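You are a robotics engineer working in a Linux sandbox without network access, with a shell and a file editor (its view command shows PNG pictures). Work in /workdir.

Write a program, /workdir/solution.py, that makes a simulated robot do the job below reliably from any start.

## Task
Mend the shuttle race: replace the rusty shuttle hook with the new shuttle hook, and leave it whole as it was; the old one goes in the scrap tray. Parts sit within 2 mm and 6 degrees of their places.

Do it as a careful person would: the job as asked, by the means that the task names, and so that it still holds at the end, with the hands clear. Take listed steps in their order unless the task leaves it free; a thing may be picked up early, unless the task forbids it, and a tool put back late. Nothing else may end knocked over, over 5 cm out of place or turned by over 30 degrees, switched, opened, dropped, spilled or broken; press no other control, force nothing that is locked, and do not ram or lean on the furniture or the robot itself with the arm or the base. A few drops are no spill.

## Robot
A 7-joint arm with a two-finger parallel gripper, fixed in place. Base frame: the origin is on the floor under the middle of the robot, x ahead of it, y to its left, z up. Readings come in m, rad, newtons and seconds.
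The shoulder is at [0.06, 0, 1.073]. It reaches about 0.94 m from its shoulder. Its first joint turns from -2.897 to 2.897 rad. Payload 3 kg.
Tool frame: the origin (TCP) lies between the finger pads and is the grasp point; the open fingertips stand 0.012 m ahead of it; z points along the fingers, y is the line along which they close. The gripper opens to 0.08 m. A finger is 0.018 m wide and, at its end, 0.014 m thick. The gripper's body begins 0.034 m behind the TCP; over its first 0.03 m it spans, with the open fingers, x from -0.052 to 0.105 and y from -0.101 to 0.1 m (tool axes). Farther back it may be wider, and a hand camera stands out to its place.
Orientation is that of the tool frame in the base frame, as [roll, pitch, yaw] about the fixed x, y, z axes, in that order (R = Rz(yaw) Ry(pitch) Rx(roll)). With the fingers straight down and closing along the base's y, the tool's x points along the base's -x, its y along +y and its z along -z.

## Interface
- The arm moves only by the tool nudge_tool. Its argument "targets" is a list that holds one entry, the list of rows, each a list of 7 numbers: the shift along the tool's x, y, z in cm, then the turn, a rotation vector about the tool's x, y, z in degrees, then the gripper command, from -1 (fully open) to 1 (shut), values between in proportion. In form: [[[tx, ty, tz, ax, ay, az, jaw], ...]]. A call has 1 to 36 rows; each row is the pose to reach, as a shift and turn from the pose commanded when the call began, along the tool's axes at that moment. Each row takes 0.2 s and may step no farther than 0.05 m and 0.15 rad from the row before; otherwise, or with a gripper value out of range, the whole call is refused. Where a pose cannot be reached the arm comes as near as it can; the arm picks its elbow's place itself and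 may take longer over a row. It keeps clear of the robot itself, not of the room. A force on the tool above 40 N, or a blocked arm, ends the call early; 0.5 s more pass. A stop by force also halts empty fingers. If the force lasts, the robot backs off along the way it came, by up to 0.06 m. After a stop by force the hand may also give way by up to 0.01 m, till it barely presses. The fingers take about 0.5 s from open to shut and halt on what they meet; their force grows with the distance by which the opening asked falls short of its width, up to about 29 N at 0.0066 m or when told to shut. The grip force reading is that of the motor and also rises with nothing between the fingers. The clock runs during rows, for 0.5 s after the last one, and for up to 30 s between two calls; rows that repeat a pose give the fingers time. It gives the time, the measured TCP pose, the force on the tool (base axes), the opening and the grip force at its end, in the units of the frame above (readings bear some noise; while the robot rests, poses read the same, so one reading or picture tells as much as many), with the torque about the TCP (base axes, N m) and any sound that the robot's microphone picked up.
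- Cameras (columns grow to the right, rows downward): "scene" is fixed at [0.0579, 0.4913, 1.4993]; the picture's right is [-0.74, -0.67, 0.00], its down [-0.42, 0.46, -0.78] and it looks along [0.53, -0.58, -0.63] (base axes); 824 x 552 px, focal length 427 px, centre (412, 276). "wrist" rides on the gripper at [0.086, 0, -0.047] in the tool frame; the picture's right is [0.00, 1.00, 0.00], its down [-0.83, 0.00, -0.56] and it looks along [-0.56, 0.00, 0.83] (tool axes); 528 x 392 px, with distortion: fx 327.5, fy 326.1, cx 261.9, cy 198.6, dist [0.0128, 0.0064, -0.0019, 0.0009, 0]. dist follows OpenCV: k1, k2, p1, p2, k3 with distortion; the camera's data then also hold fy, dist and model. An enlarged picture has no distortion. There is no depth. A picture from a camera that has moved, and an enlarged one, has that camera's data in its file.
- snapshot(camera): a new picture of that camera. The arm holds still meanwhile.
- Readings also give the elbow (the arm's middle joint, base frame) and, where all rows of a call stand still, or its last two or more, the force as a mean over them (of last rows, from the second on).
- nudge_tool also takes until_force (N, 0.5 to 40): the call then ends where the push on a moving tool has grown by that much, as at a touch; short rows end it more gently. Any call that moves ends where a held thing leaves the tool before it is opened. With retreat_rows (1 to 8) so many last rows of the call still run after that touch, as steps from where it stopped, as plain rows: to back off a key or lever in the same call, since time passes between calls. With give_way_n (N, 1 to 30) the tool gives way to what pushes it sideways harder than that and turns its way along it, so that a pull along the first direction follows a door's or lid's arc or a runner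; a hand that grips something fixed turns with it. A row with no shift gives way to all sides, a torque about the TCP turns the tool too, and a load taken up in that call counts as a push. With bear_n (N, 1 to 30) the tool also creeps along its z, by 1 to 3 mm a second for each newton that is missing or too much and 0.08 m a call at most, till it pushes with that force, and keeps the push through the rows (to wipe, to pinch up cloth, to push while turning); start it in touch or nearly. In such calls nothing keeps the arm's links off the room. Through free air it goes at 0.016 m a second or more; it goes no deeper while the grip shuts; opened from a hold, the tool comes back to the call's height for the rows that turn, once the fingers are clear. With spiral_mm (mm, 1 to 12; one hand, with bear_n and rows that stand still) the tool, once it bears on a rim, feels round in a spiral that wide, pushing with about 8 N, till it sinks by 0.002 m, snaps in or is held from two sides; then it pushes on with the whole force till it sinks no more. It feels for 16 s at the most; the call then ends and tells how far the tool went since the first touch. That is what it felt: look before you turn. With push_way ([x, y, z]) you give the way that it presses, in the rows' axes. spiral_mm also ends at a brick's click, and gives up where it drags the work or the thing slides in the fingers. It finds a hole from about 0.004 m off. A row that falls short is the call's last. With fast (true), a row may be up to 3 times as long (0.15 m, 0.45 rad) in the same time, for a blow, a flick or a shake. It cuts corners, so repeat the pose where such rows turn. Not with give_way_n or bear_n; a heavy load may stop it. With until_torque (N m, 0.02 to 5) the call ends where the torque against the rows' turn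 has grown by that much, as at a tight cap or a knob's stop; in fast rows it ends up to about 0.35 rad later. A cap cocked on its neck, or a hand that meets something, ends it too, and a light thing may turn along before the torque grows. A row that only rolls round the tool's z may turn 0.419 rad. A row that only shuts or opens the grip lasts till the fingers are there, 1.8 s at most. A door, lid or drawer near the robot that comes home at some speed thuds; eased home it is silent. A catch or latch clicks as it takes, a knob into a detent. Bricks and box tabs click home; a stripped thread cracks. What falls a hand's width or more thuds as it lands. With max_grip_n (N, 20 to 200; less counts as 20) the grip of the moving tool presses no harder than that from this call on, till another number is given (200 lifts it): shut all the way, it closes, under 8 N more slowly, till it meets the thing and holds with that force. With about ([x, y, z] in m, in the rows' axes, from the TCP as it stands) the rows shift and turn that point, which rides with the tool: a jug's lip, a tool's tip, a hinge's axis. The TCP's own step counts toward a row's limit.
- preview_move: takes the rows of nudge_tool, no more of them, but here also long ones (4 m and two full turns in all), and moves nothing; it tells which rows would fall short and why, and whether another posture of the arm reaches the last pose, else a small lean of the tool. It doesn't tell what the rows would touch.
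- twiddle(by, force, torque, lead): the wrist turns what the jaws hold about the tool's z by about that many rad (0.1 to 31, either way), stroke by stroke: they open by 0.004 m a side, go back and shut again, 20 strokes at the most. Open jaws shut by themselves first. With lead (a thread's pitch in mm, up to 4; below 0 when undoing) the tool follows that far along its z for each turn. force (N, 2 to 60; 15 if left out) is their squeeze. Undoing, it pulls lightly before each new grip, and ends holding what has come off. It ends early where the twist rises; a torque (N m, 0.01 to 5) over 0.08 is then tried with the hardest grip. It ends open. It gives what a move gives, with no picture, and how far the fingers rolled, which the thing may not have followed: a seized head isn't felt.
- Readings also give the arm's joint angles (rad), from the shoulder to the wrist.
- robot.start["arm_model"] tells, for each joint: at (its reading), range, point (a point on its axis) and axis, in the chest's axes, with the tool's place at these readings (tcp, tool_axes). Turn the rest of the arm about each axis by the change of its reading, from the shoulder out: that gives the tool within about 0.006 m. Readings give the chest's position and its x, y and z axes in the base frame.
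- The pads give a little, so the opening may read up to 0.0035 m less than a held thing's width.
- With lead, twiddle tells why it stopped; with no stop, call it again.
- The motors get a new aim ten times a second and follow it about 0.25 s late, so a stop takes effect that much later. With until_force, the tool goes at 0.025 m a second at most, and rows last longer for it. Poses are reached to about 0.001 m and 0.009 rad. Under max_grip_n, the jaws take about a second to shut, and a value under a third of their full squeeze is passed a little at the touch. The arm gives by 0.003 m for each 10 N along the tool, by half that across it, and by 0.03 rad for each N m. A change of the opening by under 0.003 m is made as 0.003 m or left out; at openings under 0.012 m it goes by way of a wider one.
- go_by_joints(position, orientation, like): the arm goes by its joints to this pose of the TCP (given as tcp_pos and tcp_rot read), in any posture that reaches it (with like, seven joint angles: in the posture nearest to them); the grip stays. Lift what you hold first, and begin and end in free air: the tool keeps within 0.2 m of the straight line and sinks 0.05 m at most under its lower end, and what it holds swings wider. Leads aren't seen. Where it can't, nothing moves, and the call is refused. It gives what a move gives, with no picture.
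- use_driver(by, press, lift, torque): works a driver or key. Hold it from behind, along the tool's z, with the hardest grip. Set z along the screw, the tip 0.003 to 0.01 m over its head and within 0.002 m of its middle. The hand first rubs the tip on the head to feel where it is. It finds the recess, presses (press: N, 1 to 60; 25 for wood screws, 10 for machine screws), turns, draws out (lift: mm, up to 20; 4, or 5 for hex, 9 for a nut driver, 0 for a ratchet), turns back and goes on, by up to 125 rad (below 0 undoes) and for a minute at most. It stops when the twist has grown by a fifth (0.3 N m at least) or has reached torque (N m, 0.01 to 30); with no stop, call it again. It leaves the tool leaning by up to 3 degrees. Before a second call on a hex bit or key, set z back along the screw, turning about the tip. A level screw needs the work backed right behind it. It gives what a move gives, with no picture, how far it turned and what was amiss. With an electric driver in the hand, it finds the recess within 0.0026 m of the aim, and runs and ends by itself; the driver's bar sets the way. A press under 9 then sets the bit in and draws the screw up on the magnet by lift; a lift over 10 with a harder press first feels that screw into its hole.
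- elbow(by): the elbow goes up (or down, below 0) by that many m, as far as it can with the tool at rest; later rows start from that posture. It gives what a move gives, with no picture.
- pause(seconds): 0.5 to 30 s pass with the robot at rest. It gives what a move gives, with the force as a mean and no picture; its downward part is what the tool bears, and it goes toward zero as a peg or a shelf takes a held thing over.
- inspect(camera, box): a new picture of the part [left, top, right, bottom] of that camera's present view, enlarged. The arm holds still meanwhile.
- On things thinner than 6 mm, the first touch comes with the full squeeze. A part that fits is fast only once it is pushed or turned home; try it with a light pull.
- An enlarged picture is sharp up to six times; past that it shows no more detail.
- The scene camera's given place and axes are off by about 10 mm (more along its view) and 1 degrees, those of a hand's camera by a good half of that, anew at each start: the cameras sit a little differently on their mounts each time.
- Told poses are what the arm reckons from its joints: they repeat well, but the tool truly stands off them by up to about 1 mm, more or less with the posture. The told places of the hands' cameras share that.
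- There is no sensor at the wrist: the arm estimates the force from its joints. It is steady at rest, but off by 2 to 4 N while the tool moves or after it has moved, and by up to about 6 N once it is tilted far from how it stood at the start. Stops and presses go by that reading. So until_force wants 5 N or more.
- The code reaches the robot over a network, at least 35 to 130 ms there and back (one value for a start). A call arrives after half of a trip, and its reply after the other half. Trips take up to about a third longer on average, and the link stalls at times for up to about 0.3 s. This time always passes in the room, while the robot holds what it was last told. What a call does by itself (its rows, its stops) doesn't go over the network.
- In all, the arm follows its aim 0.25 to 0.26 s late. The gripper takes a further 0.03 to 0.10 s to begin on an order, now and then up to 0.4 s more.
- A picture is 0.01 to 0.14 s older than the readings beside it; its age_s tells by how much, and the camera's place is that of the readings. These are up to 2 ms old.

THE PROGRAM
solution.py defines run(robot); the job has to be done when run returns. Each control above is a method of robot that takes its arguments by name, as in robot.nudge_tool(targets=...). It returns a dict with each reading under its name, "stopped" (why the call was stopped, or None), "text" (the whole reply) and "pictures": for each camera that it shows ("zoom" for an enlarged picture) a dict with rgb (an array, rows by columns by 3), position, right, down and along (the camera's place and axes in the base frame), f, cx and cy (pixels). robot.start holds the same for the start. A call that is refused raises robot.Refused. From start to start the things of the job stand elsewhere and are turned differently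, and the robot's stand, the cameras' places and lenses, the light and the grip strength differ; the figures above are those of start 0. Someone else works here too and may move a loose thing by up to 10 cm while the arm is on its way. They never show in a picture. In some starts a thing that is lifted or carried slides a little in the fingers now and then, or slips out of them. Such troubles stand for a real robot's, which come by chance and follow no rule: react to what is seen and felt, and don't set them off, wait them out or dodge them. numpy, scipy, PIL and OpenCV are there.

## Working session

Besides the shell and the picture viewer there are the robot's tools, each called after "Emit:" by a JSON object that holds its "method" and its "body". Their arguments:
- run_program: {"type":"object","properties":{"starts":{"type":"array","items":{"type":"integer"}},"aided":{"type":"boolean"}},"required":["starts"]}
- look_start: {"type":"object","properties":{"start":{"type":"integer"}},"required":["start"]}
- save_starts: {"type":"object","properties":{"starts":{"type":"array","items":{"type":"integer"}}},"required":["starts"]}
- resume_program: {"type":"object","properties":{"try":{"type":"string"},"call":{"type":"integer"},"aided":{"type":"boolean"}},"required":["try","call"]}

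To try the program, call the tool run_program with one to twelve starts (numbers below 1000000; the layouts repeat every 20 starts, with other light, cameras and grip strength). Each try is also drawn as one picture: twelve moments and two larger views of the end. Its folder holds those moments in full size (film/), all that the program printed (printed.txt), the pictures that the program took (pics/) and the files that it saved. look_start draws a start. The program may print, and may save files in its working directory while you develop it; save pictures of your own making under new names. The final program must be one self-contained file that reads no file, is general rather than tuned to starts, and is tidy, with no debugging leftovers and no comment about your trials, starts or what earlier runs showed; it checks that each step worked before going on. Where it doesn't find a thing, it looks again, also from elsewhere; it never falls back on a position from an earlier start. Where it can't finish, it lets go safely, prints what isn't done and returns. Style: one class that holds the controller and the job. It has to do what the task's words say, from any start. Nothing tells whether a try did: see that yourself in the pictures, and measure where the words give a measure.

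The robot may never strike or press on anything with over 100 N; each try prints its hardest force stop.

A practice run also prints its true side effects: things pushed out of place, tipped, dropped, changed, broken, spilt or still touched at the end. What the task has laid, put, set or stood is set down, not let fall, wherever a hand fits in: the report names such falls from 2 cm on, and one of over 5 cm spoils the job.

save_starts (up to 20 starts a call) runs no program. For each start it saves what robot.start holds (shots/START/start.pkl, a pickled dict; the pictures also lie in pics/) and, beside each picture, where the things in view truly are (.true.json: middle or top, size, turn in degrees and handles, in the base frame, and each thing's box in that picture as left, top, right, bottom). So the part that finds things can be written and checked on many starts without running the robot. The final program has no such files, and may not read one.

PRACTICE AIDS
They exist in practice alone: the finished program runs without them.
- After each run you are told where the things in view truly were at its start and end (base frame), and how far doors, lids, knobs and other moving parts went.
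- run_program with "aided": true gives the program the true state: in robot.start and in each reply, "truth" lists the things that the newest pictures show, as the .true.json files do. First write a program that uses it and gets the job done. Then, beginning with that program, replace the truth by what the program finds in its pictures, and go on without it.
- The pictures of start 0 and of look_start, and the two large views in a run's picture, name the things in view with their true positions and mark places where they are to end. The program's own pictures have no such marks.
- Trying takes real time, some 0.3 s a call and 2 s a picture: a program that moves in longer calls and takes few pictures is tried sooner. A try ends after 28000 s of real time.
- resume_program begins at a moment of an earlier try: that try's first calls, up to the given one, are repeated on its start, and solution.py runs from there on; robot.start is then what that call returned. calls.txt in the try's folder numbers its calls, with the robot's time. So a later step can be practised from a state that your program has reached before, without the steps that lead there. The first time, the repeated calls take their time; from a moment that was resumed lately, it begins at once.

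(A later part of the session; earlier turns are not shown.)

```bash
cd /workdir; cat src/f_find.py
```

```text
    # Finding things

    def colour_fits(self, view, name, pose):
        """Whether a thing at this pose has its colour: a blue ring, a red tray, a brown or a bright hook."""
        patch = THINGS[name].patch
        if patch is None:
            return True
        pixels = self.pixels(view, self.to_camera(view, pose), patch[self.unhidden(view, pose, patch)])
        if not len(pixels):
            return True
        red, green, blue = np.median(self.sample(view, pixels[None])[0], axis=0) + 5
        if 'hook' in name:
            return (red > 1.25 * green) == ('rusty' in name)
        return red > 1.4 * green if name == 'tray' else blue > 1.25 * red

    def with_foot(self, view, name, pose):
        """A part's outline together with the stretch of its lower edge that faces the camera."""
        foot = PARTS[name].foot
        eye = (inv(self.to_camera(view, pose))[:3, 3] - foot[:, :3])[:, :2]
        facing = (eye * foot[:, :2]).sum(1) > 0.4 * norm(eye, axis=1) * norm(foot[:, :2], axis=1)
        return np.vstack([PARTS[name].outline, foot[facing]])

    def block_outline(self, view, pose):
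        """The block's edges but for those behind the race; with the bare race's lip, or with a ring that is fast."""
        sight = inv(self.to_camera(view, pose))[:3, 3] - BLOCK[:, :3]
        passing = BLOCK[:, :2] + sight[:, :2] * np.maximum(42 - BLOCK[:, 2:3], 0) / sight[:, 2:]
        pieces = [BLOCK[norm(passing, axis=1) > 29]]
        if 'race ring' not in self.seated:
            pieces.append(CUP)
        elif self.held or 'bobbin' in self.seated:
            pieces.append(RING + [0, 0, PARTS['race ring'].seat, 0, 0, 0])
        return np.vstack(pieces)

    def fit_thing(self, view, name, start, reaches, tipped=False):
        """A thing's pose fitted from a start, and its share of matched edge; only a tipped one may rise or lean."""
        outline = THINGS[name].outline
        if name == 'block':
            outline = self.block_outline(view, start)
        elif name in PARTS and (tipped or start[2, 3] < self.table + PLATE_TOP + 2):
            outline = self.with_foot(view, name, start)
        spread = [3, 3, *((5, 6, 6) if tipped else (0.2, 0.05, 0.05)), 0.01 if THINGS[name].round else 5]
        pose, match = self.refine(view, outline, start, spread, reaches, self.screens())
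        if tipped:
            match *= min(1.0, self.unhidden(view, pose, outline).mean() / 0.8)
        return pose, match * self.colour_fits(view, name, pose)

    def spot(self, view, name, about, radius, swing=180):
        """The best pose of a thing in the plane of about, within radius and swing of it; and its match."""
        thing = THINGS[name]
        step = 170 / norm(thing.outline[:, :2], axis=1).max() * (0.5 if radius < 40 else 1)
        count = 0 if thing.round else int(swing / step)
        turns = [level(0, 0, 0, step * k) for k in range(-count, count + 1)]
        reaches = (1.5, 0.8, 0.5, 0.3, 0.3) if radius < 40 else (3, 2, 1, 0.5)
        return self.best_fit(lambda start: self.fit_thing(view, name, start, reaches, tilt_of(about) > TIPPED),
                             [about, *self.scan(view, thing.outline, about, radius, turns)])

    def spot_tipped(self, view, name, about, radius):
        """The best pose of a part that may lean on something, within radius of about; and its match."""
        part, marked = PARTS[name], view
        if 'ring' in name:
            blue = np.clip(view.image[..., 2:] - 1.15 * view.image[..., :2].max(-1, keepdims=True), 0, 12)
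            marked = SimpleNamespace(**dict(vars(view), image=np.repeat(2 * blue, 3, -1)))
        yaws = [yaw_of(about)] if part.round else range(0, 360, 10)
        tilts = range(-60, 61, 10) if 'ring' in name else range(-30, 31, 15)
        turns = [moved(level(0, 0, 0, yaw), [0, 0, 0, *tip, 0])
                 for tip in product(tilts, tilts) if norm(tip) < 1.15 * max(tilts) for yaw in yaws]
        starts = [pose for height in (4, 16, 28, 40) for pose in self.scan(
            marked, part.outline, self.upright(about, height), radius, turns, cell=0.7)]

        def best(starts):
            return self.best_fit(lambda start: self.fit_thing(view, name, start, (3, 2, 1.5, 1, 0.6, 0.4), True),
                                 starts, np.diag([4, 4, 9, 10, 10, 0])[:5], rounds=3)

        first = best(starts)
        return max(first, best([self.look_alike(view, first[0], np.median(part.outline[:, 2]))]),
                   key=lambda fit: fit[1])

    def spot_fallen(self, view, name, about, radius):
        """Fits of a part that may lean on something or lie upside down: each a pose, its match and the part's shape."""
        upright, *upturned = [name] if name in self.seated else faces(name)
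        return [(*self.spot_tipped(view, upright, about, radius), upright),
                *((*self.spot(view, face, self.upright(about, 0), radius), face) for face in upturned)]

    def look_alike(self, view, pose, height):
        """The pose, tipped the other way from the line of sight, in which a flat face at a height looks the same."""
        face = pose @ level(0, 0, height)
        sight = inv(self.to_camera(view, face))[:3, 3]
        flip = np.eye(4)
        flip[:3, :3] = (np.eye(3) - 2 * np.outer(sight, sight) / (sight @ sight)) * [1, 1, -1]
        return face @ flip @ level(0, 0, -height)

    def screens(self):
        """The box, in tool axes, that the held part hides."""
        if not self.held:
            return []
        part = PARTS[self.held]
        points = carried(self.grip, np.vstack([part.outline, part.foot]))
        return [(points.min(0), points.max(0))]

    def lying(self, name):
        """The name of a part's shape as it was last seen to lie."""
        return next(face for face in faces(name) if face in self.at)

    def note(self, name, pose):
        """Note a thing's pose, and by its name which way up it lies."""
        self.at = {**{other: self.at[other] for other in self.at if other not in faces(name)}, name: pose}

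    def set_block(self, pose):
        """Note a new pose of the block; the seated parts go with it."""
        for name in self.seated:
            self.at[name] = pose @ inv(self.at['block']) @ self.at[name]
        self.at['block'] = pose

    def upright(self, pose, height):
        return level(*pose[:2, 3], self.table + height, yaw_of(pose))

    def measure_block(self, view):
        pose, match = self.spot(view, 'block', self.upright(self.at['block'], 0), 20, 15)
        if match < 0.45:
            raise RuntimeError('the race block is not where it was')
        self.set_block(pose)

    def above_race(self, name):
        offset = (inv(self.at['block']) @ self.at[name])[:3, 3]
        return norm(offset[:2]) < 15 and offset[2] > PLATE_TOP and tilt_of(self.at[name]) < TIPPED

    def lies_clear(self, name):
        """Whether no other loose part lies on a part, under it or against it."""
        edges = {other: carried(self.at[other], PARTS[other].outline)[:, :2] for other in PARTS if other in self.at}
        return all(norm(edges[name][:, None] - edges[other], axis=-1).min() > 3
                   for other in edges if other not in (name, *self.seated))

    def place_of(self, name):
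        """Where a part was last seen to rest: 'race', 'tray' or 'mat', else None."""
        pose = self.at[name]
        offset = inv(self.at['block'] @ level(0, 0, PARTS[name].seat)) @ pose
        square = not PARTS[name].rolls and (PARTS[name].round or abs(yaw_of(offset)) < 3.5)
        if norm(offset[:2, 3]) < 1.5 and abs(offset[2, 3]) < 1.9 and tilt_of(offset) < 2.5 and square:
            return 'race'
        if (abs((inv(self.at['tray']) @ pose)[:3, 3]) < (32, 27, 12)).all():
            return 'tray'
        flat = abs(pose[2, 3] - self.table) < 2.5 and tilt_of(pose) < TIPPED
        return 'mat' if flat and self.lies_clear(name) else None

    def measure(self, name):
        """Look at a part from where the hand is and bring its pose up to date; gives the name of its shape."""
        on_race = self.above_race(name)
        view = self.look(self.at['block'] @ level(0, 0, 38) if on_race else self.at[name], 42 if on_race else 45)
        if on_race:
            self.measure_block(view)
        pose, match = self.spot(view, name, self.at[name], 20)
        fits = [(pose, match, name)]
        if match < 0.62 or tilt_of(pose) > TIPPED or PARTS[name].rolls:
            fits += self.spot_fallen(view, name, self.at[name], 20)
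        sure = [fit for fit in fits if fit[1] > (0.65 if tilt_of(fit[0]) > TIPPED else 0.5)]
        if not sure:
            raise RuntimeError(f'the {name} is not where it was')
        pose, _, face = max(sure, key=lambda fit: fit[1] + 0.05 * (fit is fits[0]))
        self.note(face, pose)
        self.lost = None
        return face

    def measure_hold(self, view, lifted=True):
        """Bring the held part's pose in the hand up to date, as it may slide or tip. Tells whether it was made out."""
        part = PARTS[self.held]
        outline = self.with_foot(view, self.held, view.tool @ self.grip) if lifted else part.outline
        turn = 0.01 if part.round else 2

        def fit(slide, tip, spread):
            start = view.tool @ moved(np.eye(4), [0, 0, slide, 0, tip, 0]) @ self.grip
            pose, match = self.refine(view, outline, start, spread, axes=view.tool)
            return pose, match - 0.01 * abs(slide) - 0.003 * abs(tip)

        pose, match = max((fit(slide, 0, [0.3, 0.4, 0.6, 0.03, 0.7 if lifted else 0.1, turn])
                           for slide in (0, -1, 1, -2, 2)), key=lambda result: result[1])
        if lifted and match < 0.55:
            pose, match = max([(pose, match + 0.05)] + [
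                fit(slide, tip, [0.7, 0.5, 1.5, 0.3, 4, 2 * turn])
                for slide in (-2, 0, 2, 4, 6) for tip in (-12, -5, 0, 5, 12)], key=lambda result: result[1])
        if match > 0.35:
            self.grip = inv(view.tool) @ pose
        return match > 0.35

    # Getting to know the bench

    def mat_in(self, picture):
        """The middle of the green mat in a picture from any camera, or None."""
        axis = np.arange(-1000, 1000, 4.0)
        grid = np.stack([*np.meshgrid(axis, axis), np.full((len(axis), len(axis)), self.table)], -1)
        view = self.view_of(picture)
        to_camera = inv(view.tool @ MOUNT)
        pixels = self.pixels(view, to_camera, grid)
        green = self.is_green(self.sample(view, pixels)) & self.inside(view, pixels)
        green &= norm(grid - SHOULDER, axis=-1) > 350
        green = cv2.morphologyEx(green.astype('u1'), cv2.MORPH_OPEN, np.ones((4, 4), 'u1'))
        count, labels, stats, _ = cv2.connectedComponentsWithStats(green)
        if count < 2 or stats[1:, 4].max() * 16 < 15000:
            return None
        return cv2.minAreaRect(grid[labels == 1 + stats[1:, 4].argmax()][:, :2].astype('f4'))[0]

    def overlook(self, middle, ahead, aside=0.0):
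        """A tool pose high on the near side of a point, with the camera looking outward over it."""
        above = level(*middle, self.table + 312, self.bearing(level(*middle, 0)))
        ahead = min(ahead, 730 - norm(np.subtract(middle, SHOULDER[:2])))
        return above @ level(ahead, aside, 0, 180) @ FINGERS_DOWN

    def find_mat(self):
        """Find the mat in the scene picture, or else by sweeping the hand's camera round."""
        if not self.move(self.at_height(self.tool, max(self.tool[2, 3], self.table + 312))):
            raise RuntimeError('the hand met something on its way')
        middle, bearing = self.mat_in(self.robot.start['pictures']['scene']), self.bearing(self.tool)
        for turn in (0, 35, 70, 105, -35, -70):
            if middle is None:
                self.move(self.overlook(SHOULDER[:2] + polar(650, bearing + turn, 0)[:2], -200))
                middle = (self.mat_in(self.robot.snapshot(camera='scene')['pictures']['scene'])
                          or self.mat_in(self.robot.inspect(camera='wrist', box=[0, 0, 528, 392])['pictures']['zoom']))
        if middle is None:
            raise RuntimeError('the mat was not found')
        self.mat = level(*middle, self.table)

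    def overview(self):
        """A wide view of the mat, each time from another place."""
        self.travel(self.overlook(self.mat[:2, 3], *next(self.viewpoints)))
        return self.look()

    def side_view(self, pose, side):
        """A near view round a pose, with the camera to one side of it; 180 is the side of the shoulder."""
        bearing, reach = self.bearing(pose), min(norm(pose[:2, 3] - SHOULDER[:2]), 780)
        self.travel(level(*SHOULDER[:2], self.table + 120, bearing) @ level(reach, 0, 0, side) @ FINGERS_DOWN)
        return self.look(self.upright(pose, 20), 80)

    def find_fingers(self):
        """Place the camera on the hand by the look of the finger pads; gives the view that was used."""
        self.fingers(13)
        view = self.look(self.tool @ level(9, 0, 3), 26)
        outline, options = self.pad_outline(view.opening), []
        strips = [mirrored(line((view.opening / 2 + y, 5, 0), (view.opening / 2 + y, 8, 0))) for y in (6, 11.5)]
        for depth in range(-15, 16, 5):
            for pose in self.scan(view, outline, view.tool @ PAD_FACE @ level(0, 0, depth), 30, count=2):
                start = self.to_camera(view, pose)
                shift, (match,) = self.align(lambda d: [(view, moved(start, [*d, 0, 0, 0]), outline)],
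                                             [5, 5, 5], (1.5, 1, 0.6, 0.4, 0.3))
                face = moved(start, [*shift, 0, 0, 0])
                pad, steel = (self.sample(view, self.pixels(view, face, strip)[None]).mean(-1) for strip in strips)
                options.append((match * (steel > 1.5 * (pad + 5)).all(), face))
        match, face = max(options, key=lambda option: option[0])
        if match < 0.25:
            raise RuntimeError('the finger pads were not made out')
        self.lens = face @ inv(PAD_FACE)
        self.fingers(80)
        return view

    def calibrate(self, pad_views, race_views, reaches):
        """Fit the camera's mount and focal length, and the block's pose, to views of the pads and the whole race.

        Each view of the race starts from its own best fit; the shifts between the views are then fitted away.
        """
        lens, block = self.lens, self.at['block']
        race = np.vstack([BLOCK] + [PARTS[name].outline + [0, 0, PARTS[name].seat, 0, 0, 0]
                                    for name in ('race ring', 'bobbin case')])
        shown = [race[self.unhidden(view, block, race)] for view in race_views]
        shifts = []
        for view in race_views:
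            own, _ = self.best_fit(lambda start: self.refine(view, race, start, [3, 3, 1, 0.02, 0.02, 0.02]),
                                   [self.spot(view, 'block', block, 10, 0)[0]])
            shifts += list((own - block)[:3, 3])

        def changed(d):
            return (np.diag([1 + d[6] / 100, 1 + d[6] / 100, 1, 1]) @ moved(np.eye(4), d[:6]) @ lens,
                    moved(block, [*d[7:10], 0, 0, d[10]]))

        def sights(d):
            new_lens, new_block = changed(d)
            return ([(view, new_lens @ PAD_FACE, self.pad_outline(view.opening + d[11] * (view.opening < 70)))
                     for view in pad_views]
                    + [(view, new_lens @ inv(view.tool) @ level(*shift) @ new_block, outline)
                       for view, outline, shift in zip(race_views, shown, d[12:].reshape(-1, 3))])

        spread = [3, 3, 3, 1, 1, 1, 0.1, 5, 5, 5, 2, 0.3] + [0.2] * len(shifts)
        change, matches = self.align(sights, spread, reaches, np.array([0] * 12 + shifts))
        if min(matches[len(pad_views):]) < 0.4 or abs(change[12:]).max() > 1.5:
            raise RuntimeError('the views of the race do not agree')
        self.lens, block = changed(change)
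        self.set_block(block)
        self.table = block[2, 3]

    def find_race(self, view):
        """Find the whole race: the ring gives its place and the horn of the case its turn."""
        options = []
        for rise in (0, -15, 15):
            ring, ring_match = self.spot(view, 'race ring', self.upright(self.mat, 34 + rise), 220)
            case, _ = self.spot(view, 'bobbin case', ring @ level(0, 0, 4), 10)
            block, match = self.spot(view, 'block', case @ level(0, 0, -38), 10, 8)
            options.append(((match + ring_match) / 2 - abs(rise) / 300, block))
        match, block = max(options, key=lambda option: option[0])
        if match < 0.4:
            raise RuntimeError('the race was not found')
        self.at = {'block': block, **{name: block @ level(0, 0, PARTS[name].seat) for name in self.seated}}

    def map_mat(self, views):
        """Chart the mat, and the tall things round it."""
        green, self.mat = 0, self.upright(self.mat, 0)
        for view in views:
            image, shown, _ = self.flat(view, self.mat, 260, 2)
            green = green | (self.is_green(image) & shown)
        green = cv2.morphologyEx(green.astype('u1'), cv2.MORPH_OPEN, np.ones((5, 5), 'u1'))
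        _, labels, stats, _ = cv2.connectedComponentsWithStats(green)
        sizes = stats[:, 4] * (np.arange(len(stats)) > 0)
        outline = cv2.convexHull(np.argwhere((sizes > sizes.max() / 5)[labels])[:, ::-1].astype('i4'))
        self.free = cv2.fillConvexPoly(np.zeros_like(green), outline, 1)
        tall = self.tall_things(views, self.table)
        cells = (carried(inv(self.mat), tall)[:, :2] + 260) / 2
        self.tall = tall[[cv2.pointPolygonTest(outline, cell.tolist(), False) < 0 for cell in cells]]

    def over_support(self, pose):
        return any((abs((inv(self.at[name]) @ pose)[:2, 3]) < THINGS[name].outline[:, :2].max(0)).all()
                   for name in ('tray', 'block'))

    def search(self, view, name):
        """The best pose in a wide view for a thing on the mat, in the tray or on the block, and its match."""
        yaw = yaw_of(self.at.get(name, self.mat))
        options = [self.spot(view, name, level(*self.mat[:2, 3], self.table, yaw), 240,
                             {'block': 85, 'tray': 90}.get(name, 180))]
        if name in PARTS:
            options = [] if self.over_support(options[0][0]) else options
            for support, height, radius in (('tray', TRAY_FLOOR, 40), ('block', PLATE_TOP, 55),
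                                            ('block', PARTS[name].seat, 10), ('block', PARTS[name].rim, 15)):
                options.append(self.spot(view, name, level(*self.at[support][:2, 3], self.table + height, yaw), radius))
        return max(options, key=lambda fit: fit[1])

    def find_loose(self, views, name, patience=len(VIEWPOINTS)):
        """Search the views for a thing, and add views till it is found.

        Once the patience, a count of views, has run out, a part is also looked for as it may lie after a fall.
        """
        fits = []
        for index in range(len(VIEWPOINTS)):
            if index == len(views):
                views.append(self.overview())
            fallen = index >= patience
            fits += [(*self.search(views[index], face), face) for face in (faces(name) if fallen else [name])]
            if fallen:
                near = self.side_view(self.lost, 90 + 90 * (index % 4))
                fits += [(fit[0], fit[1] - 0.05, fit[2]) for fit in self.spot_fallen(near, name, self.lost, 70)]
            pose, match, face = max(fits, key=lambda fit: fit[1])
            if index and match > (0.5 if name == 'block' else 0.62):
                return self.set_block(pose) if name == 'block' else self.note(face, pose)
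        raise RuntimeError(f'the {name} was not found')

    def survey(self):
        """Find the bench and the things on it, and calibrate the hand's camera."""
        self.lens, self.table = inv(MOUNT), BENCH_HEIGHT
        if self.behind_mast() or tilt_of(self.tool) > 5:
            self.pass_mast()
        self.find_mat()
        self.travel(self.overlook(self.mat[:2, 3], *VIEWPOINTS[0]))
        narrow = self.find_fingers()
        views = [self.overview() for _ in range(5)]
        self.find_race(views[0])
        self.calibrate([narrow, views[0]], views[:4], (3, 2, 1.5, 1, 0.6, 0.4, 0.3))
        self.map_mat(views)
        above = self.over(self.plan_grasp('bobbin case', 'mat'))
        inward = np.array(polar(1, self.bearing(above) + 180, 0))
        close = []
        for shift in (90 * inward + [0, 0, 110], 45 * inward, 22 * above[:3, 0] - [0, 0, 22], np.zeros(3)):
            self.travel(level(*shift) @ above)
            close.append(self.look(self.at['block'] @ level(0, 0, 38), 48))
        fits = [self.spot(close[-1], 'block', self.upright(self.at['block'], rise), 20, 15) for rise in range(-8, 9, 2)]
        self.set_block(max(fits, key=lambda fit: fit[1])[0])
        self.calibrate([narrow, views[0]], close, (0.6, 0.4, 0.3, 0.3))
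        for name in ('tray', 'new hook'):
            self.find_loose(views, name)
```

```bash
cd /workdir; cat src/g_job.py; cat dev/ed.py dev/tail.py dev/stress.py dev/sum.py
```

```text
    # The job

    def approach(self, name, place):
        """Stand over a part as it will be gripped and measure it; gives the name of its shape, and the grasp."""
        self.travel(self.over(self.plan_grasp(name, place)))
        for _ in range(2):
            name = self.measure(name)
            grasp = self.plan_grasp(name, place)
            change = self.stance(self.over(grasp)) - self.stance(self.tool)
            if self.place_of(name) == place or max(norm(change[:3]), norm(change[3:])) < 12:
                break
            self.travel(self.over(grasp))
        return name, grasp

    def close_on(self, name, grasp):
        """Come down to a grasp by feel and shut the fingers gently."""
        self.fingers(PARTS[name].gape)
        tight = self.clearance(grasp, self.tall, self.opening) < 5
        if not self.move(level(0, 0, 16) @ grasp, 15, feel=tight) or not self.move(grasp, 4, feel=True):
            if self.tool[2, 3] > grasp[2, 3] + 2.5:
                raise RuntimeError(f'the fingers met something over the {name}')
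        self.fingers(0, max_grip_n=20)

    def shift_block(self, pose):
        """Take the block by the open race, as one takes the ring, and set it down at a pose nearby."""
        name, ring = 'race ring', PARTS['race ring']
        points, heading = self.obstacles(name, True), self.stance(self.tool)[3]
        grip = max((self.grip_on(ring, turn - 90, 0) for turn in ring.turns),
                   key=lambda grip: self.fitness(self.seat(name) @ grip, name, points)
                   - abs(self.stance(self.seat(name) @ grip)[3] - heading) / 150)
        self.travel(self.over(self.seat(name) @ grip))
        self.measure_block(self.look(self.seat(name), 45))
        self.close_on(name, self.seat(name) @ grip)
        goal = pose @ inv(self.at['block']) @ self.tool
        if self.opening > ring.width / 2 and self.rise(10, 1.5, max_grip_n=200):
            self.move(level(0, 0, 5) @ goal, 3)
            self.lower(self.tool[2, 3] - goal[2, 3] + 4)
            self.set_block(pose)
        self.fingers(ring.gape)
        self.move(self.over(self.tool), 10)
        self.measure_block(self.look(self.seat(name), 45))

    def pick(self, name, grasp):
        """Take a part, see how it sits in the fingers and lift it clear."""
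        part = PARTS[name]
        self.close_on(name, grasp)
        if abs(self.opening - part.width) > 2.5:
            self.fingers(part.gape)
            raise RuntimeError(f'the fingers missed the {name}')
        view = self.look(self.at[name] @ level(0, 0, 8), 32)
        self.held, self.grip, self.snapped = name, inv(self.tool) @ self.at[name], False
        self.grip[1, 3] = 0
        self.measure_hold(view, lifted=False)
        if not self.pull_free():
            self.let_go()
            raise RuntimeError(f'the {name} does not come off')
        if name in self.seated:
            self.seated.remove(name)
        if not self.rise(max(self.table + CARRY_HEIGHT + self.depth(self.tool) - self.tool[2, 3], 2), 6):
            raise RuntimeError(f'the {name} did not lift off')

    def pull_free(self):
        """Lift the held part a little; if the block comes with it, go back and work it loose. Tells if it is free."""
        unloaded = self.force[2]
        for rock, twist in ((0, 0), (0, 5), (3, 0), (2, 5), (0, 6)):
            sway = np.tile([1, 1, -1, -1], 4)[:-1] if rock or twist else np.zeros(5)
            heights = np.linspace(4 if rock or twist else 1.4, 8.5, len(sway) + 1)
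            self.nudge([moved(np.eye(4), [*self.tool[2, :3] * height, 0, rock * side / 1.2, twist * side / 1.6])
                        for height, side in zip(heights, [*sway, 0])], max_grip_n=200)
            if unloaded - self.force[2] < 9:
                return True
            self.rise(-8.5, 3)
        return False

    def hover(self, pose):
        """Carry the held part over a pose; gives a view of both."""
        self.travel(self.at_height(pose, self.table + CARRY_HEIGHT) @ inv(self.grip))
        middle = (pose[:3, 3] + (self.tool @ self.grip)[:3, 3] + [0, 0, 10]) / 2
        view = self.look(level(*middle), 25 + 0.6 * (self.table + CARRY_HEIGHT - pose[2, 3]))
        self.measure_hold(view)
        return view

    def let_go(self):
        name, self.held = self.held, None
        self.at[name] = self.tool @ self.grip
        self.fingers(PARTS[name].gape)
        self.move(self.over(self.tool), 10)

    def set_down(self, pose, slack=3.0):
        """Lower the held part to a pose on a flat support and let go, unless it stops more than slack short of it."""
        name, goal = self.held, pose @ inv(self.grip)
        if self.move(level(0, 0, 35) @ goal, 15) and self.move(level(0, 0, 4) @ goal, 5, feel=True):
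            self.lower(self.tool[2, 3] - goal[2, 3] + 0.5)
        if self.tool[2, 3] > goal[2, 3] + slack:
            return False
        self.let_go()
        self.at[name] = self.upright(self.at[name], pose[2, 3] - self.table)
        return True

    def park(self):
        """Set the held part down on the mat, at a spot that is seen to be bare."""
        name, free, slack = self.held, self.free.copy(), 3.0
        for _ in range(8):
            pose = self.plan_parking(name, free.copy())
            view = self.hover(pose)
            area = np.vstack([PARTS[name].outline * [share, share, 0, 1, 1, 1] for share in (0.4, 0.8, 1.1)])
            area = area[self.unhidden(view, pose, area, self.screens())]
            pixels = self.pixels(view, self.to_camera(view, pose), area)
            if not len(area) or self.is_green(self.sample(view, pixels[None])).mean() > 0.95:
                if self.set_down(pose, slack):
                    return
                slack += 10
            cell = np.rint((inv(self.mat) @ pose)[:2, 3] / 2).astype(int) + len(free) // 2
            cv2.circle(free, cell.tolist(), 10, 0, -1)
        raise RuntimeError(f'no bare spot was found for the {name}')

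    def turn_over(self):
        """Right the held part on a roomy spot, by quarter turns from a hand that leans back to one that leans ahead."""
        name, part = self.held, PARTS[self.held]
        self.park()
        rolls = [self.at[name] @ hand for hand in part.rolls]
        self.travel(self.over(rolls[0]))
        self.move(level(0, 0, 16) @ rolls[0], 15)
        for take, leave in zip(rolls[::2], rolls[1::2]):
            self.move(take, 4, feel=True)
            self.fingers(0, max_grip_n=20)
            if self.opening < part.width - 3:
                break
            self.rise(15, 3)
            self.move(level(0, 0, 15) @ leave)
            self.lower(19)
            self.fingers(part.width + 5)
        self.fingers(part.gape)
        self.move(self.over(self.tool), 10)
        self.note(faces(name)[0], self.at[name])

    def scrap(self):
        """Set the held part down in the middle of the scrap tray."""
        name = self.held
        for _ in range(3):
            middle, yaw = self.at['tray'][:2, 3], yaw_of(self.tool @ self.grip)
            points = self.obstacles(name)
            poses = {turn: level(*middle, self.table + TRAY_FLOOR, yaw + turn) for turn in range(-180, 180, 10)}
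            pose = poses[max(poses, key=lambda turn: self.fitness(poses[turn] @ inv(self.grip), name, points)
                             - abs(turn) / 40)]
            self.hover(pose)
            self.at['tray'], match = self.spot(self.look(), 'tray', self.at['tray'], 25, 15)
            if match < 0.4:
                raise RuntimeError('the scrap tray is not where it was')
            if norm(self.at['tray'][:2, 3] - middle) < 6 and self.set_down(pose, 6):
                return
        raise RuntimeError(f'the {name} does not go into the scrap tray')

    def line_up(self, pose):
        """Bring the held part to a pose as exactly as the arm allows."""
        self.move(pose @ inv(self.grip), 5, feel=True)
        for _ in range(3):
            if not self.measure_hold(self.look(pose @ level(0, 0, 8), 32)):
                raise RuntimeError(f'the {self.held} has shifted in the fingers')
            error = (pose - self.tool @ self.grip)[:3, 3] * [1, 1, 0]
            if norm(error) < 0.45:
                return
            self.nudge([level(*0.7 * error @ self.tool[:3, :3])])

    def off_seat(self):
        """How far the held part is from its seat, in the block's axes."""
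        return (inv(self.seat(self.held)) @ self.tool @ self.grip)[:3, 3]

    def insert(self):
        """Set the held part into the race; after a miss it is measured anew and aimed a little to one side."""
        name, part = self.held, PARTS[self.held]
        for x, y in ((0, 0), (0, 0), (0.4, -0.4), (-0.4, 0.4), (0.4, 0.4), (-0.4, -0.4)):
            self.measure_block(self.hover(self.seat(name)))
            if not self.fits_race(name, self.grip):
                return self.park()
            mouth = self.at['block'] @ level(0, HOOK_AIM if name == 'new hook' else 0, part.rim + 3)
            if name == 'bobbin case':
                mouth[:2, 3] = self.at['bobbin'][:2, 3]
            self.line_up(mouth @ level(x, y, 0))
            self.lower(self.off_seat()[2] + 1)
            if self.off_seat()[2] > 2.5 and part.press:
                self.nudge([np.eye(4)] * 2, bear_n=9, spiral_mm=3)
            if self.off_seat()[2] < 2.5:
                return self.settle()
            if not self.pull_free():
                self.let_go()
                raise RuntimeError(f'the {name} has jammed')
        raise RuntimeError(f'the {name} does not go into the race')

    def settle(self):
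        """Let go of a part that has gone in; the case first draws the bobbin to the middle."""
        name = self.held
        if name == 'bobbin case' and norm(self.off_seat()[:2]) > 0.8 and not self.snapped:
            self.rise(2.5, 1.5)
            self.line_up(level(0, 0, 3.5) @ self.seat(name))
            self.lower(4.5)
        self.let_go()
        self.at[name] = self.seat(name)
        self.seated.append(name)

    def press_home(self, name):
        """Push a snap fit home with both fingertips. Tells whether the part now holds as it should."""
        if not PARTS[name].press:
            return True
        opening, top = PARTS[name].press
        for _ in range(2):
            if not self.snapped:
                self.fingers(opening)
                self.move(level(*self.at[name][:3, 3] + [0, 0, top + 17], yaw_of(self.tool)) @ FINGERS_DOWN, 10)
                self.lower(5)
                self.nudge([np.eye(4)] * 8, bear_n=30, give_way_n=3)
                self.rise(30, 6)
        return self.snapped

    def deliver(self, place):
        """Take the held part to a place; one that is held unfit for the race is first set down to be taken anew."""
        if place == 'tray':
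            self.scrap()
        elif place == 'race' and PARTS[self.held].rolls:
            self.turn_over()
        elif place == 'race' and self.fits_race(self.held, self.grip):
            self.insert()
        else:
            self.park()

    def recover(self, name):
        """After a setback: get clear, set down what is held, and look over the whole mat again."""
        if self.held:
            self.park()
        self.move(self.over(self.tool), 10)
        self.fingers(80)
        views = []
        for thing in ('block', 'tray'):
            self.find_loose(views, thing)
        if name not in self.seated:
            misled = self.lost is not None
            self.lost = self.lost if misled else self.at[name]
            self.find_loose(views, name, patience=0 if misled else 2)

    def bring(self, name, place):
        """Bring a part to its place, and see that it lies there. A block that was set aside for it is set back."""
        trouble, home, self.failed_turns = None, None, []
        for _ in range(12):
            try:
                if trouble:
                    self.recover(self.lying(name))
                    trouble = None
                name, grasp = self.approach(self.lying(name), place)
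                if self.place_of(name) == place and (place != 'race' or self.press_home(name)):
                    if home is None or not self.block_may_go(home):
                        return
                    aside, home = home, None
                else:
                    aside = self.plan_way_out(name, grasp)
                    home = self.at['block'] if home is None and aside is not None else home
                if aside is None:
                    self.pick(name, grasp)
                    self.deliver(place)
                else:
                    self.shift_block(aside)
            except self.troubles as setback:
                trouble = setback
                self.failed_turns.append(self.turn)
                print(f'Setback: {setback}.')
        raise RuntimeError(trouble or f'the {name} does not come to rest in its place')

    def withdraw(self):
        """Set down whatever is still held and take the hand away."""
        if self.held:
            try:
                self.park()
            except self.troubles:
                if self.held:
                    self.lower(min(self.tool[2, 3] - self.table, 140), 4)
                    self.let_go()
        if self.mat is not None:
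            self.move(self.at_height(self.tool, max(self.tool[2, 3], self.table + 100)), 10)
            self.travel(self.overlook(self.mat[:2, 3], -135))

    def prepare(self):
        """Survey the bench; each new attempt looks from other places."""
        for _ in range(3):
            try:
                return self.survey()
            except self.troubles as setback:
                print(f'Setback: {setback}.')
        raise RuntimeError('the bench was not made out')

    def mend(self):
        """Do the steps in their order, and tell what is left if one can't be done."""
        left = list(STEPS)
        try:
            self.prepare()
            while left:
                self.bring(*left[0])
                left.pop(0)
            print('The new hook is in, the race is whole again and the rusty hook lies in the scrap tray.')
        except self.troubles as trouble:
            print(f'Stopped: {trouble}. Not done:', ', '.join(f'{name} to the {place}' for name, place in left))
        try:
            self.withdraw()
        except self.troubles as trouble:
            print(f'The hand could not withdraw: {trouble}.')


def run(robot):
    ShuttleRace(robot).mend()
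def sub(f, a, b):
    f = '/workdir/' + {'A': 'src/a_head.py', 'B': 'src/b_shapes.py', 'C': 'src/c_vision.py', 'D': 'src/d_map.py', 'E': 'src/e_arm.py', 'F': 'src/f_find.py', 'G': 'src/g_job.py', 'T': 'dev/tail.py'}[f]
    s = open(f).read(); assert s.count(a) == 1, (f, a, s.count(a)); open(f, 'w').write(s.replace(a, b))
def between(f, a, b, new):
    f = '/workdir/' + {'A': 'src/a_head.py', 'B': 'src/b_shapes.py', 'C': 'src/c_vision.py', 'D': 'src/d_map.py', 'E': 'src/e_arm.py', 'F': 'src/f_find.py', 'G': 'src/g_job.py', 'T': 'dev/tail.py'}[f]
    s = open(f).read(); assert s.count(a) == 1, (f, a, s.count(a)); i = s.index(a); j = s.index(b, i + 1) if b else len(s); open(f, 'w').write(s[:i] + new + s[j:])
A, B, C, D, E, F, G, T = 'ABCDEFGT'


import pickle, traceback, time as _time
np.set_printoptions(precision=2, suppress=True, linewidth=200)
def _xyz(T): return '[%.1f %.1f %.1f y%.1f t%.1f]' % (*T[:3, 3], yaw_of(T), tilt_of(T))
TRUE = {'new hook': 'new shuttle hook', 'rusty hook': 'rusty shuttle hook', 'block': 'race block', 'tray': 'scrap tray', 'bobbin': 'green bobbin'}
class Spy:
    def __init__(s, robot):
        s.r = robot; s.start = robot.start; s.Refused = robot.Refused; s.n = 0; s.truth = {}; s.last = robot.start; s.f = open('log.txt', 'w'); s.t = 0
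    def log(s, *a): print('%3d %5.1f' % (s.n, s.t), *a, file=s.f, flush=True)
    def __getattr__(s, k):
        fn = getattr(s.r, k)
        def call(**kw):
            s.n += 1; r = fn(**kw); s.last = r; s.t = r.get('time', s.t)
            t = r.get('truth')
            if t:
                if isinstance(t, dict): t = t.get('things') or sum([(v['things'] if isinstance(v, dict) else v) for v in t.values()], [])
                s.truth = {x['name']: x for x in t}
            if k == 'nudge_tool':
                rows = kw['targets'][0]
                s.log('   nudge', len(rows), np.array(rows[-1]) * [10, 10, 10, 1, 1, 1, 1], 'feel' if 'until_force' in kw else 'SPIRAL' if 'spiral_mm' in kw else '', '->', 1000 * np.array(r['tcp_pos']), 'F', r['force'], 'w', round(1000 * r['gripper_width'], 1), (r['stopped'] or '')[:70], r.get('heard') or '')
            return r
        return call
class Dev(ShuttleRace):
    def __init__(s, robot):
        s.meta = []; ShuttleRace.__init__(s, robot); s.log = robot.log
    def look(s, pose=None, half=50.0):
        v = ShuttleRace.look(s, pose, half); v.n = s.robot.n; v.truth = s.robot.truth
        v.rec = dict(n=v.n, opening=v.opening, truth=v.truth, lens=s.lens, table=s.table, held=s.held, grip=s.grip, at=dict(s.at), seated=list(s.seated), fits=[]); s.meta.append(v.rec)
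        s.log('  look', _xyz(s.tool)); return v
    def true(s, v, name):
        name = name.removeprefix('upturned '); t = v.truth.get(TRUE.get(name, name))
        if not t: return ''
        c = 1000 * np.array(t['centre']); T = level(c[0], c[1], 1000 * t['foot_top_z'][0], t['yaw']) @ level(0, -4.2 if 'hook' in name else -12.3 if 'case' in name else 0, 0)
        return 'TRUE ' + _xyz(T)[:-5] + 't%s]' % t['tilt']
    def spot(s, v, name, about, radius, swing=180):
        p, m = ShuttleRace.spot(s, v, name, about, radius, swing); v.rec['fits'].append((name, p, m))
        rel = 'rel ' + _xyz(inv(s.at['block']) @ p) if 'block' in s.at and norm((p - s.at['block'])[:2, 3]) < 20 else ''
        s.log(' spot', v.n, name, radius, _xyz(p), 'm %.2f' % m, rel, s.true(v, name)); return p, m
    def spot_tipped(s, v, name, about, radius):
        p, m = ShuttleRace.spot_tipped(s, v, name, about, radius); v.rec['fits'].append((name, p, m))
        s.log(' tipped', v.n, name, radius, _xyz(p), 'm %.2f' % m, s.true(v, name)); return p, m
    def refine(s, *a, **k):
        r = ShuttleRace.refine(s, *a, **k); s.recent = getattr(s, 'recent', [])[-40:] + [r]; return r
    def measure_hold(s, v, lifted=True):
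        g = s.grip; s.recent = []
        try: return ShuttleRace.measure_hold(s, v, lifted)
        finally:
            m = max([r[1] for r in s.recent] or [0]); wide = len(s.recent) > 5; v.rec['fits'].append((s.held, v.tool @ s.grip, m))
            s.log(' hold', v.n, 'WIDE %.2f' % max(r[1] for r in s.recent[:5]) if wide else '', s.held, 'grip', s.grip[:3, 3], 'change', (s.grip - g)[:3, 3], Rotation.from_matrix(s.grip[:3, :3] @ g[:3, :3].T).as_rotvec(degrees=True), 'm %.2f' % m, _xyz(v.tool @ s.grip), s.true(v, s.held))
    def calibrate(s, a, b, c):
        ShuttleRace.calibrate(s, a, b, c); k = norm(s.lens[0, :3]); c = inv(np.diag([1 / k, 1 / k, 1, 1]) @ s.lens)
        s.log(' CAL', (c - MOUNT)[:3, 3], Rotation.from_matrix(MOUNT[:3, :3].T @ c[:3, :3]).as_rotvec(degrees=True), 'f %.2f' % (100 * k - 100), _xyz(s.at['block']), s.true(b[-1], 'block'))
    def lower(s, depth, step=1.5):
        r = ShuttleRace.lower(s, depth, step)
        if s.held: s.log(' lower', s.held, r, 'rel', _xyz(inv(s.seat(s.held)) @ s.tool @ s.grip))
        return r
    def pick(s, name, grasp):
        s.log('PICK', name, _xyz(grasp), 'turn %.0f' % wrap(yaw_of(grasp) - yaw_of(s.at[name]) + 90), 'room %.1f reach %.1f' % (s.clearance(grasp, s.obstacles(name, s.above_race(name)), PARTS[name].gape), s.reach_margin(grasp)))
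        return ShuttleRace.pick(s, name, grasp)
    def set_down(s, pose, *a):
        t = pose @ inv(s.grip); s.log('SET', s.held, _xyz(pose), 'room %.1f reach %.1f' % (s.clearance(t, s.obstacles(s.held), PARTS[s.held].gape), s.reach_margin(t)))
        return ShuttleRace.set_down(s, pose, *a)
    def shift_block(s, pose):
        s.log('SLIDE', _xyz(s.at['block']), '->', _xyz(pose)); return ShuttleRace.shift_block(s, pose)
    def turn_over(s):
        s.log('TURN', s.held); ShuttleRace.turn_over(s)
    def recover(s, name):
        s.log('RECOVER', name); return ShuttleRace.recover(s, name)
    def bring(s, name, place):
        s.log('BRING', name, place); ShuttleRace.bring(s, name, place)
        pickle.dump({k: getattr(s, k) for k in ('lens', 'table', 'at', 'seated', 'mat', 'free', 'tall', 'bias')}, open('state%d.pkl' % s.robot.n, 'wb'))
_print = print
def run(robot):
    spy = Spy(robot); s = Dev(spy); t0 = _time.time()
    def say(*a, **k):
        if 'file' in k: return _print(*a, **k)
        spy.log('PRINT', *a); _print(*a)
    globals()['print'] = say
    try: s.mend()
    except Exception: spy.log(traceback.format_exc()); _print(traceback.format_exc()[-600:])
    pickle.dump(dict(meta=s.meta, mat=s.mat, free=s.free, tall=s.tall, lens=s.lens, table=s.table), open('meta.pkl', 'wb'))
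    _print('calls', spy.n, 'pics', len(s.meta), 'robot s', round(spy.t), 'real s', round(_time.time() - t0))

import random
class Stress(Dev):
    def bring(s, name, place):
        s.due = random.random() < 0.6; Dev.bring(s, name, place)
    def hover(s, pose):
        if s.due:
            s.due = False; name = s.held
            goal = s.at_height(pose, s.table + CARRY_HEIGHT) @ inv(s.grip)
            a, b = s.stance(s.tool), s.stance(goal); share = random.random()
            s.travel(s.pose_of(a + share * (b - a)))
            s.held = None; s.at[name] = s.tool @ s.grip; s.jaw = 1 - (PARTS[name].width + 8) / 40
            s.nudge([np.eye(4)] * 5)
            s.fingers(80); v = s.look(); s.log('PRINT DROP', name, '%.2f' % share, 'rel', _xyz(inv(s.at['block']) @ s.at[name]), s.true(v, name))
            raise RuntimeError('dropped')
        return Dev.hover(s, pose)
def run(robot):
    spy = Spy(robot); s = Stress(spy); t0 = _time.time()
    def say(*a, **k):
        if 'file' in k: return _print(*a, **k)
        spy.log('PRINT', *a)
        if 'Setback' not in a[0]: _print(*a)
    globals()['print'] = say
    try: s.mend()
    except Exception: spy.log(traceback.format_exc()); _print(traceback.format_exc()[-600:])
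    pickle.dump(dict(meta=s.meta, mat=s.mat, free=s.free, tall=s.tall, lens=s.lens, table=s.table), open('meta.pkl', 'wb'))
import sys,glob,re
for run in sorted(sum([glob.glob('/workdir/runs/'+a) for a in sys.argv[1:]],[])):
    out=[]; 
    for l in open(run+'/log.txt'):
        n=l.split()[0]
        if 'BRING' in l: out.append('\n  '+n+' '+l.split('BRING')[1].strip().replace('bobbin case','case').replace('race ring','ring')+':')
        elif 'PICK' in l: out.append('P'+re.search(r'turn (-?\d+)',l).group(1))
        elif ' SET ' in l: out.append('S')
        elif 'WIDE' in l: out.append('W%s(%s)'%(n,re.search(r'change \[(.*?)\]',l).group(1).replace('  ',' ').strip()))
        elif ' lower ' in l:
            v=[float(x) for x in re.search(r'rel \[(\S+) (\S+) (\S+)',l).groups()]
            if abs(v[0])+abs(v[1])<15: out.append('L(%.1f,%.1f,%.1f)'%tuple(v))
        elif 'PRINT' in l and 'new hook is in' not in l: out.append('!'+n+l.split('PRINT')[1].strip().replace('Setback:',''))
        elif 'nudge' in l:
            for w in ('SPIRAL','pop','snap','thud','click','held thing','above 40','blocked'):
                if w in l: out.append(w+('' if w in('pop','snap') else '@'+n))
    print(run.split('/')[-1],' '.join(out))
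```

```bash
cd /workdir; cat dev/res.py; for i in 20 21 22 23 24; do echo "--- e$i"; cat dev/e$i.py; done; ls runs | tail -30; ls runs/072_start402 | head -30; grep -n "PICK race ring" -A14 runs/072_start402/log.txt | cut -c1-220 | head -40
```

```text
def resumed(robot, state):
    spy = Spy(robot); s = Dev.__new__(Dev); s.meta = []; s.log = spy.log
    ShuttleRace.__init__(s, spy)
    for k, v in pickle.load(open('/workdir/runs/' + state, 'rb')).items(): setattr(s, k, v)
    spy.start = dict(robot.start); spy.start['pictures'] = {'wrist': dict(f=327.5, cx=261.9, cy=198.6)}
    s.jaw = 1 - s.opening / 40
    def say(*a, **k):
        if 'file' in k: return _print(*a, **k)
        spy.log('PRINT', *a); _print(*a)
    globals()['print'] = say
    return s
--- e20

def run(robot):
    spy = Spy(robot); s = Dev(spy)
    try: s.prepare()
    except Exception: _print(traceback.format_exc()[-400:])
    _print([l.strip()[9:] for l in open('log.txt') if 'CAL' in l])
--- e21

def run(robot):
    r = robot.nudge_tool(targets=[[[0, 0, 0, 0, 0, 0, -0.5]] * 3]); robot.pause(seconds=1.0)
    robot.nudge_tool(targets=[[[0, 0, -3, 0, 0, 0, -0.5]] * 3])
    _print(robot.start['tcp_pos'], r.get('heard'))
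--- e22

def run(robot):
    def go(tag, rows, **k):
        r = robot.nudge_tool(targets=[[[x / 10, y / 10, z / 10, a, b, c, 1] for x, y, z, a, b, c in rows]], **k)
        _print(tag, round(1000 * r['tcp_pos'][2], 1), r['force'], r['ft_torque'], r.get('heard'), (r['stopped'] or '')[:40]); return r
    def pull(tag, rows, **k):
        r = go(tag, rows, max_grip_n=200, **k)
        if r['force'][2] > -8: return True
        go(' back', [[0, 0, -rows[-1][2] * s, 0, 0, -rows[-1][5] * s] for s in (0.33, 0.66, 1)])
    up = lambda z: [0, 0, -z, 0, 0, 0]
    if pull('slow', [up(8.5 * (k + 1) / 6) for k in range(6)]): return
    if pull('quick', [up(10), up(10)]): return
    if pull('quick', [up(16), up(16)]): return
    if pull('rock y', [up(3), up(5)] + [[0, 0, -5, 0, a, 0] for a in (3, 3, -3, -3, 3, 3, -3, -3, 0)] + [up(8.5)]): return
    if pull('rock x', [up(3), up(5)] + [[0, 0, -5, a, 0, 0] for a in (3, 3, -3, -3, 3, 3, -3, -3, 0)] + [up(8.5)]): return
    if pull('twist', [up(3), up(5)] + [[0, 0, -5, 0, 0, a] for a in (5, 5, 0, -5, -5, 0, 5, 5, 0)] + [up(8.5)]): return
--- e23

def run(robot):
    def go(tag, rows, **k):
        r = robot.nudge_tool(targets=[[[x / 10, y / 10, z / 10, a, b, c, 1] for x, y, z, a, b, c in rows]], **k)
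        _print(tag, round(1000 * r['tcp_pos'][2], 1), r['force'], r['ft_torque'], r.get('heard'), (r['stopped'] or '')[:40]); return r
    def pull(tag, rows, **k):
        r = go(tag, rows, max_grip_n=200, **k)
        if r['force'][2] > -8: return True
        go(' back', [[0, 0, -rows[-1][2] * s, 0, 0, -rows[-1][5] * s] for s in (0.33, 0.66, 1)])
    up = lambda z: [0, 0, -z, 0, 0, 0]
    for tag, z, ax in (('twist', 5, 2), ('rock x', 5, 0), ('rock y', 5, 1)):
        def row(a):
            r = up(z); r[3 + ax] = a; return r
        go('tension', [up(3), up(z)], max_grip_n=200)
        free = False; at = 0
        for a in (3, -3, 3, -3, 0):
            r = [0] * 6; r[3 + ax] = a - at; at = a
            if go(tag + str(a), [r])['force'][2] > -6: free = True; break
        if free: return
        go(' back', [[0, 0, z * k, 0, 0, 0] for k in (0.5, 1)])
--- e24

def run(robot):
    def go(tag, rows, **k):
        r = robot.nudge_tool(targets=[[[x / 10, y / 10, z / 10, a, b, c, 1] for x, y, z, a, b, c in rows]], **k)
        _print(tag, round(1000 * r['tcp_pos'][2], 1), r['force'], r.get('heard'), (r['stopped'] or '')[:40]); return r
    for rock, twist in ((0, 3.5), (2.5, 0), (2, 3), (0, 3.5)):
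        sway = [*np.tile([1, 1, -1, -1], 4), 0]
        r = go('rock %s twist %s' % (rock, twist), [[0, 0, -z, 0, rock * k, twist * k] for z, k in zip(np.linspace(4, 8.5, len(sway)).tolist(), map(int, sway))], max_grip_n=200)
        if r['force'][2] > -8: return
        go(' back', [[0, 0, 8.5 * k, 0, 0, 0] for k in (0.33, 0.66, 1)])
067_start5007
067_start5012
068_start5012
069_start5024
069_start5025
069_start5026
069_start5027
069_start5028
069_start5029
069_start5030
069_start5031
069_start5032
069_start5033
069_start5034
069_start5035
070_start5025
071_start5012
072_start400
072_start401
072_start402
072_start403
072_start404
072_start405
072_start406
072_start407
073_start402
074_start402
075_start232
076_start402
077_start232
calls.txt
film
film.png
log.txt
meta.pkl
pics
printed.txt
solution.py
state249.pkl
state268.pkl
state308.pkl
state377.pkl
state418.pkl
state442.pkl
state62.pkl
state81.pkl
167: 83 124.0 PICK race ring [22.1 700.9 824.4 y39.8 t0.0] turn 30 room 10.1 reach 77.3
168- 84 125.8    nudge 2 [ 0.    0.    0.    0.    0.    0.   -0.85]  -> [ 23.  701.  869.9] F [1.8, 1.1, -0.7] w 73.9  
169- 85 126.8    nudge 2 [-0.05 -0.49 29.54  0.05  0.22  0.08 -0.85]  -> [ 22.3 701.6 840.5] F [0.9, 1.0, 0.9] w 73.9  
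170- 86 128.4    nudge 5 [ 0.05  0.43 16.14  0.05  0.22  0.08 -0.85] feel -> [ 22.  700.9 823.8] F [2.1, 1.8, 1.4] w 73.9  
171- 87 130.5    nudge 2 [0. 0. 0. 0. 0. 0. 1.]  -> [ 22.8 700.9 823.6] F [1.4, 3.6, 1.4] w 56.8  
172- 88 130.5   look [22.5 700.6 824.0 y39.9 t0.3]
173- 88 130.5  hold 88  race ring grip [-0.17 -0.05 13.25] change [ 0.04 -0.05  0.24] [0.   0.05 0.  ] m 0.75 [22.4 700.5 810.7 y99.8 t0.0] TRUE [23.0 701.0 811.0 y100.0 t0]
174- 89 132.4    nudge 6 [ 0.03  0.03 -8.5   0.    0.    0.    1.  ]  -> [ 22.7 700.3 825.9] F [2.4, 0.9, -16.4] w 56.6  
175- 90 133.7    nudge 3 [-0.03 -0.05  8.5   0.    0.    0.    1.  ]  -> [ 23.2 701.1 823.8] F [4.3, -3.6, -4.6] w 56.6  
176- 91 135.5    nudge 6 [ 0.04  0.03 -8.5   0.    0.    0.    1.  ]  -> [ 22.5 700.5 826.8] F [0.7, 0.7, -16.6] w 56.6  
177- 92 136.7    nudge 3 [-0.03 -0.03  8.5   0.    0.    0.    1.  ]  -> [ 22.7 700.8 823.9] F [1.2, -5.0, -4.9] w 56.6  
178- 93 138.5    nudge 6 [ 0.04  0.01 -8.5   0.    0.    0.    1.  ]  -> [ 22.9 700.8 827.4] F [0.8, 0.7, -16.3] w 56.6  
179- 94 139.7    nudge 3 [-0.03 -0.03  8.5   0.    0.    0.    1.  ]  -> [ 23.1 701.1 823.7] F [2.6, -4.4, -4.6] w 56.6  
180- 95 141.3    nudge 2 [ 0.    0.    0.    0.    0.    0.   -0.85]  -> [ 23.1 701.3 823.9] F [1.0, 0.5, 0.6] w 73.6  
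181- 96 142.9    nudge 5 [  0.22   0.07 -45.     0.    -0.     0.    -0.85]  -> [ 22.6 700.5 869. ] F [1.4, -0.2, -0.2] w 73.6  
--
198:104 157.9 PICK race ring [22.4 700.5 823.5 y-20.5 t0.2] turn -30 room 9.7 reach 105.3
199-105 159.5    nudge 2 [ 0.    0.    0.    0.    0.    0.   -0.85]  -> [ 23.2 699.9 869.5] F [1.9, -0.4, 0.4] w 73.6  
200-106 160.7    nudge 3 [-0.49 -0.89 30.07  0.07 -0.15  0.6  -0.85]  -> [ 23.6 700.7 839.3] F [-0.3, -0.6, 1.1] w 73.6  
201-107 162.1    nudge 4 [-0.5   0.09 15.87 -0.33  0.08  0.09 -0.85] feel -> [ 22.9 700.9 822.9] F [0.6, -1.0, 0.3] w 73.6  
202-108 164.0    nudge 2 [0. 0. 0. 0. 0. 0. 1.]  -> [ 22.6 701.1 823.2] F [0.5, -2.8, 1.5] w 57.1  
203-109 164.0   look [22.3 700.8 823.0 y-20.3 t0.3]
204-109 164.0  hold 109  race ring grip [ 0.42 -0.07 12.72] change [ 0.12 -0.07 -0.26] [-0.    0.08  0.  ] m 0.76 [22.6 700.7 810.3 y99.5 t0.2] TRUE [23.0 701.0 811.0 y100.0 t0]
205-110 166.0    nudge 6 [-0.03  0.02 -8.5   0.    0.    0.    1.  ]  -> [ 22.7 699.8 824.2] F [0.4, 0.4, -17.0] w 56.8  
206-111 167.2    nudge 3 [ 0.02 -0.06  8.5   0.    0.    0.    1.  ]  -> [ 22.6 701.9 823.4] F [-0.2, 0.0, -3.2] w 56.8  
207-112 169.0    nudge 6 [-0.03  0.06 -8.5   0.    0.    0.    1.  ]  -> [ 23.1 700.3 825.3] F [0.2, 0.3, -17.2] w 56.8  
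208-113 170.2    nudge 3 [ 0.03 -0.04  8.5   0.    0.    0.    1.  ]  -> [ 22.8 700.9 823.7] F [0.5, -4.6, -5.9] w 56.6  
209-114 172.1    nudge 6 [-0.03  0.01 -8.5   0.    0.    0.    1.  ]  -> [ 22.6 700.9 826.4] F [1.5, -0.1, -17.6] w 56.6  
210-115 173.2    nudge 3 [ 0.03 -0.03  8.5   0.    0.    0.    1.  ]  -> [ 22.7 701.3 823.8] F [2.4, -5.6, -6.6] w 56.6  
211-116 174.9    nudge 2 [ 0.    0.    0.    0.    0.    0.   -0.85]  -> [ 22.7 701.4 824.1] F [0.3, 0.7, -1.4] w 73.6  
212-117 176.5    nudge 5 [ -0.13   0.07 -45.     0.     0.     0.    -0.85]  -> [ 22.5 700.8 868.4] F [1.4, 0.7, -0.7] w 73.6  
--
229:125 188.5 PICK race ring [22.7 700.4 824.4 y-20.8 t0.3] turn -30 room 10.0 reach 105.4
230-126 190.2    nudge 2 [ 0.    0.    0.    0.    0.    0.   -0.85]  -> [ 22.6 701.1 869.5] F [-0.4, 1.3, -1.1] w 73.6  
231-127 191.3    nudge 2 [ 0.85  0.05 29.19  0.04  0.1   0.07 -0.85]  -> [ 23.5 701.  841. ] F [0.3, 1.7, 0.4] w 73.6  
232-128 192.8    nudge 5 [-0.03  0.23 16.69  0.04  0.1   0.07 -0.85] feel -> [ 23.1 700.4 823.8] F [0.2, 2.1, 0.3] w 73.6  
233-129 195.0    nudge 2 [0. 0. 0. 0. 0. 0. 1.]  -> [ 23.4 700.7 823.9] F [0.6, 0.8, 1.6] w 56.8  
234-130 195.0   look [22.9 700.3 823.9 y-20.7 t0.2]
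235-130 195.0  hold 130  race ring grip [-0.17 -0.03 13.28] change [ 0.04 -0.03  0.27] [-0.01  0.06  0.  ] m 0.77 [22.8 700.4 810.6 y99.2 t0.3] TRUE [23.0 701.0 811.0 y100.0 t0]
236-131 197.0    nudge 6 [ 0.   -0.03 -8.5   0.    0.    0.    1.  ]  -> [ 23.3 700.3 826. ] F [0.8, 1.7, -16.8] w 56.6  
```

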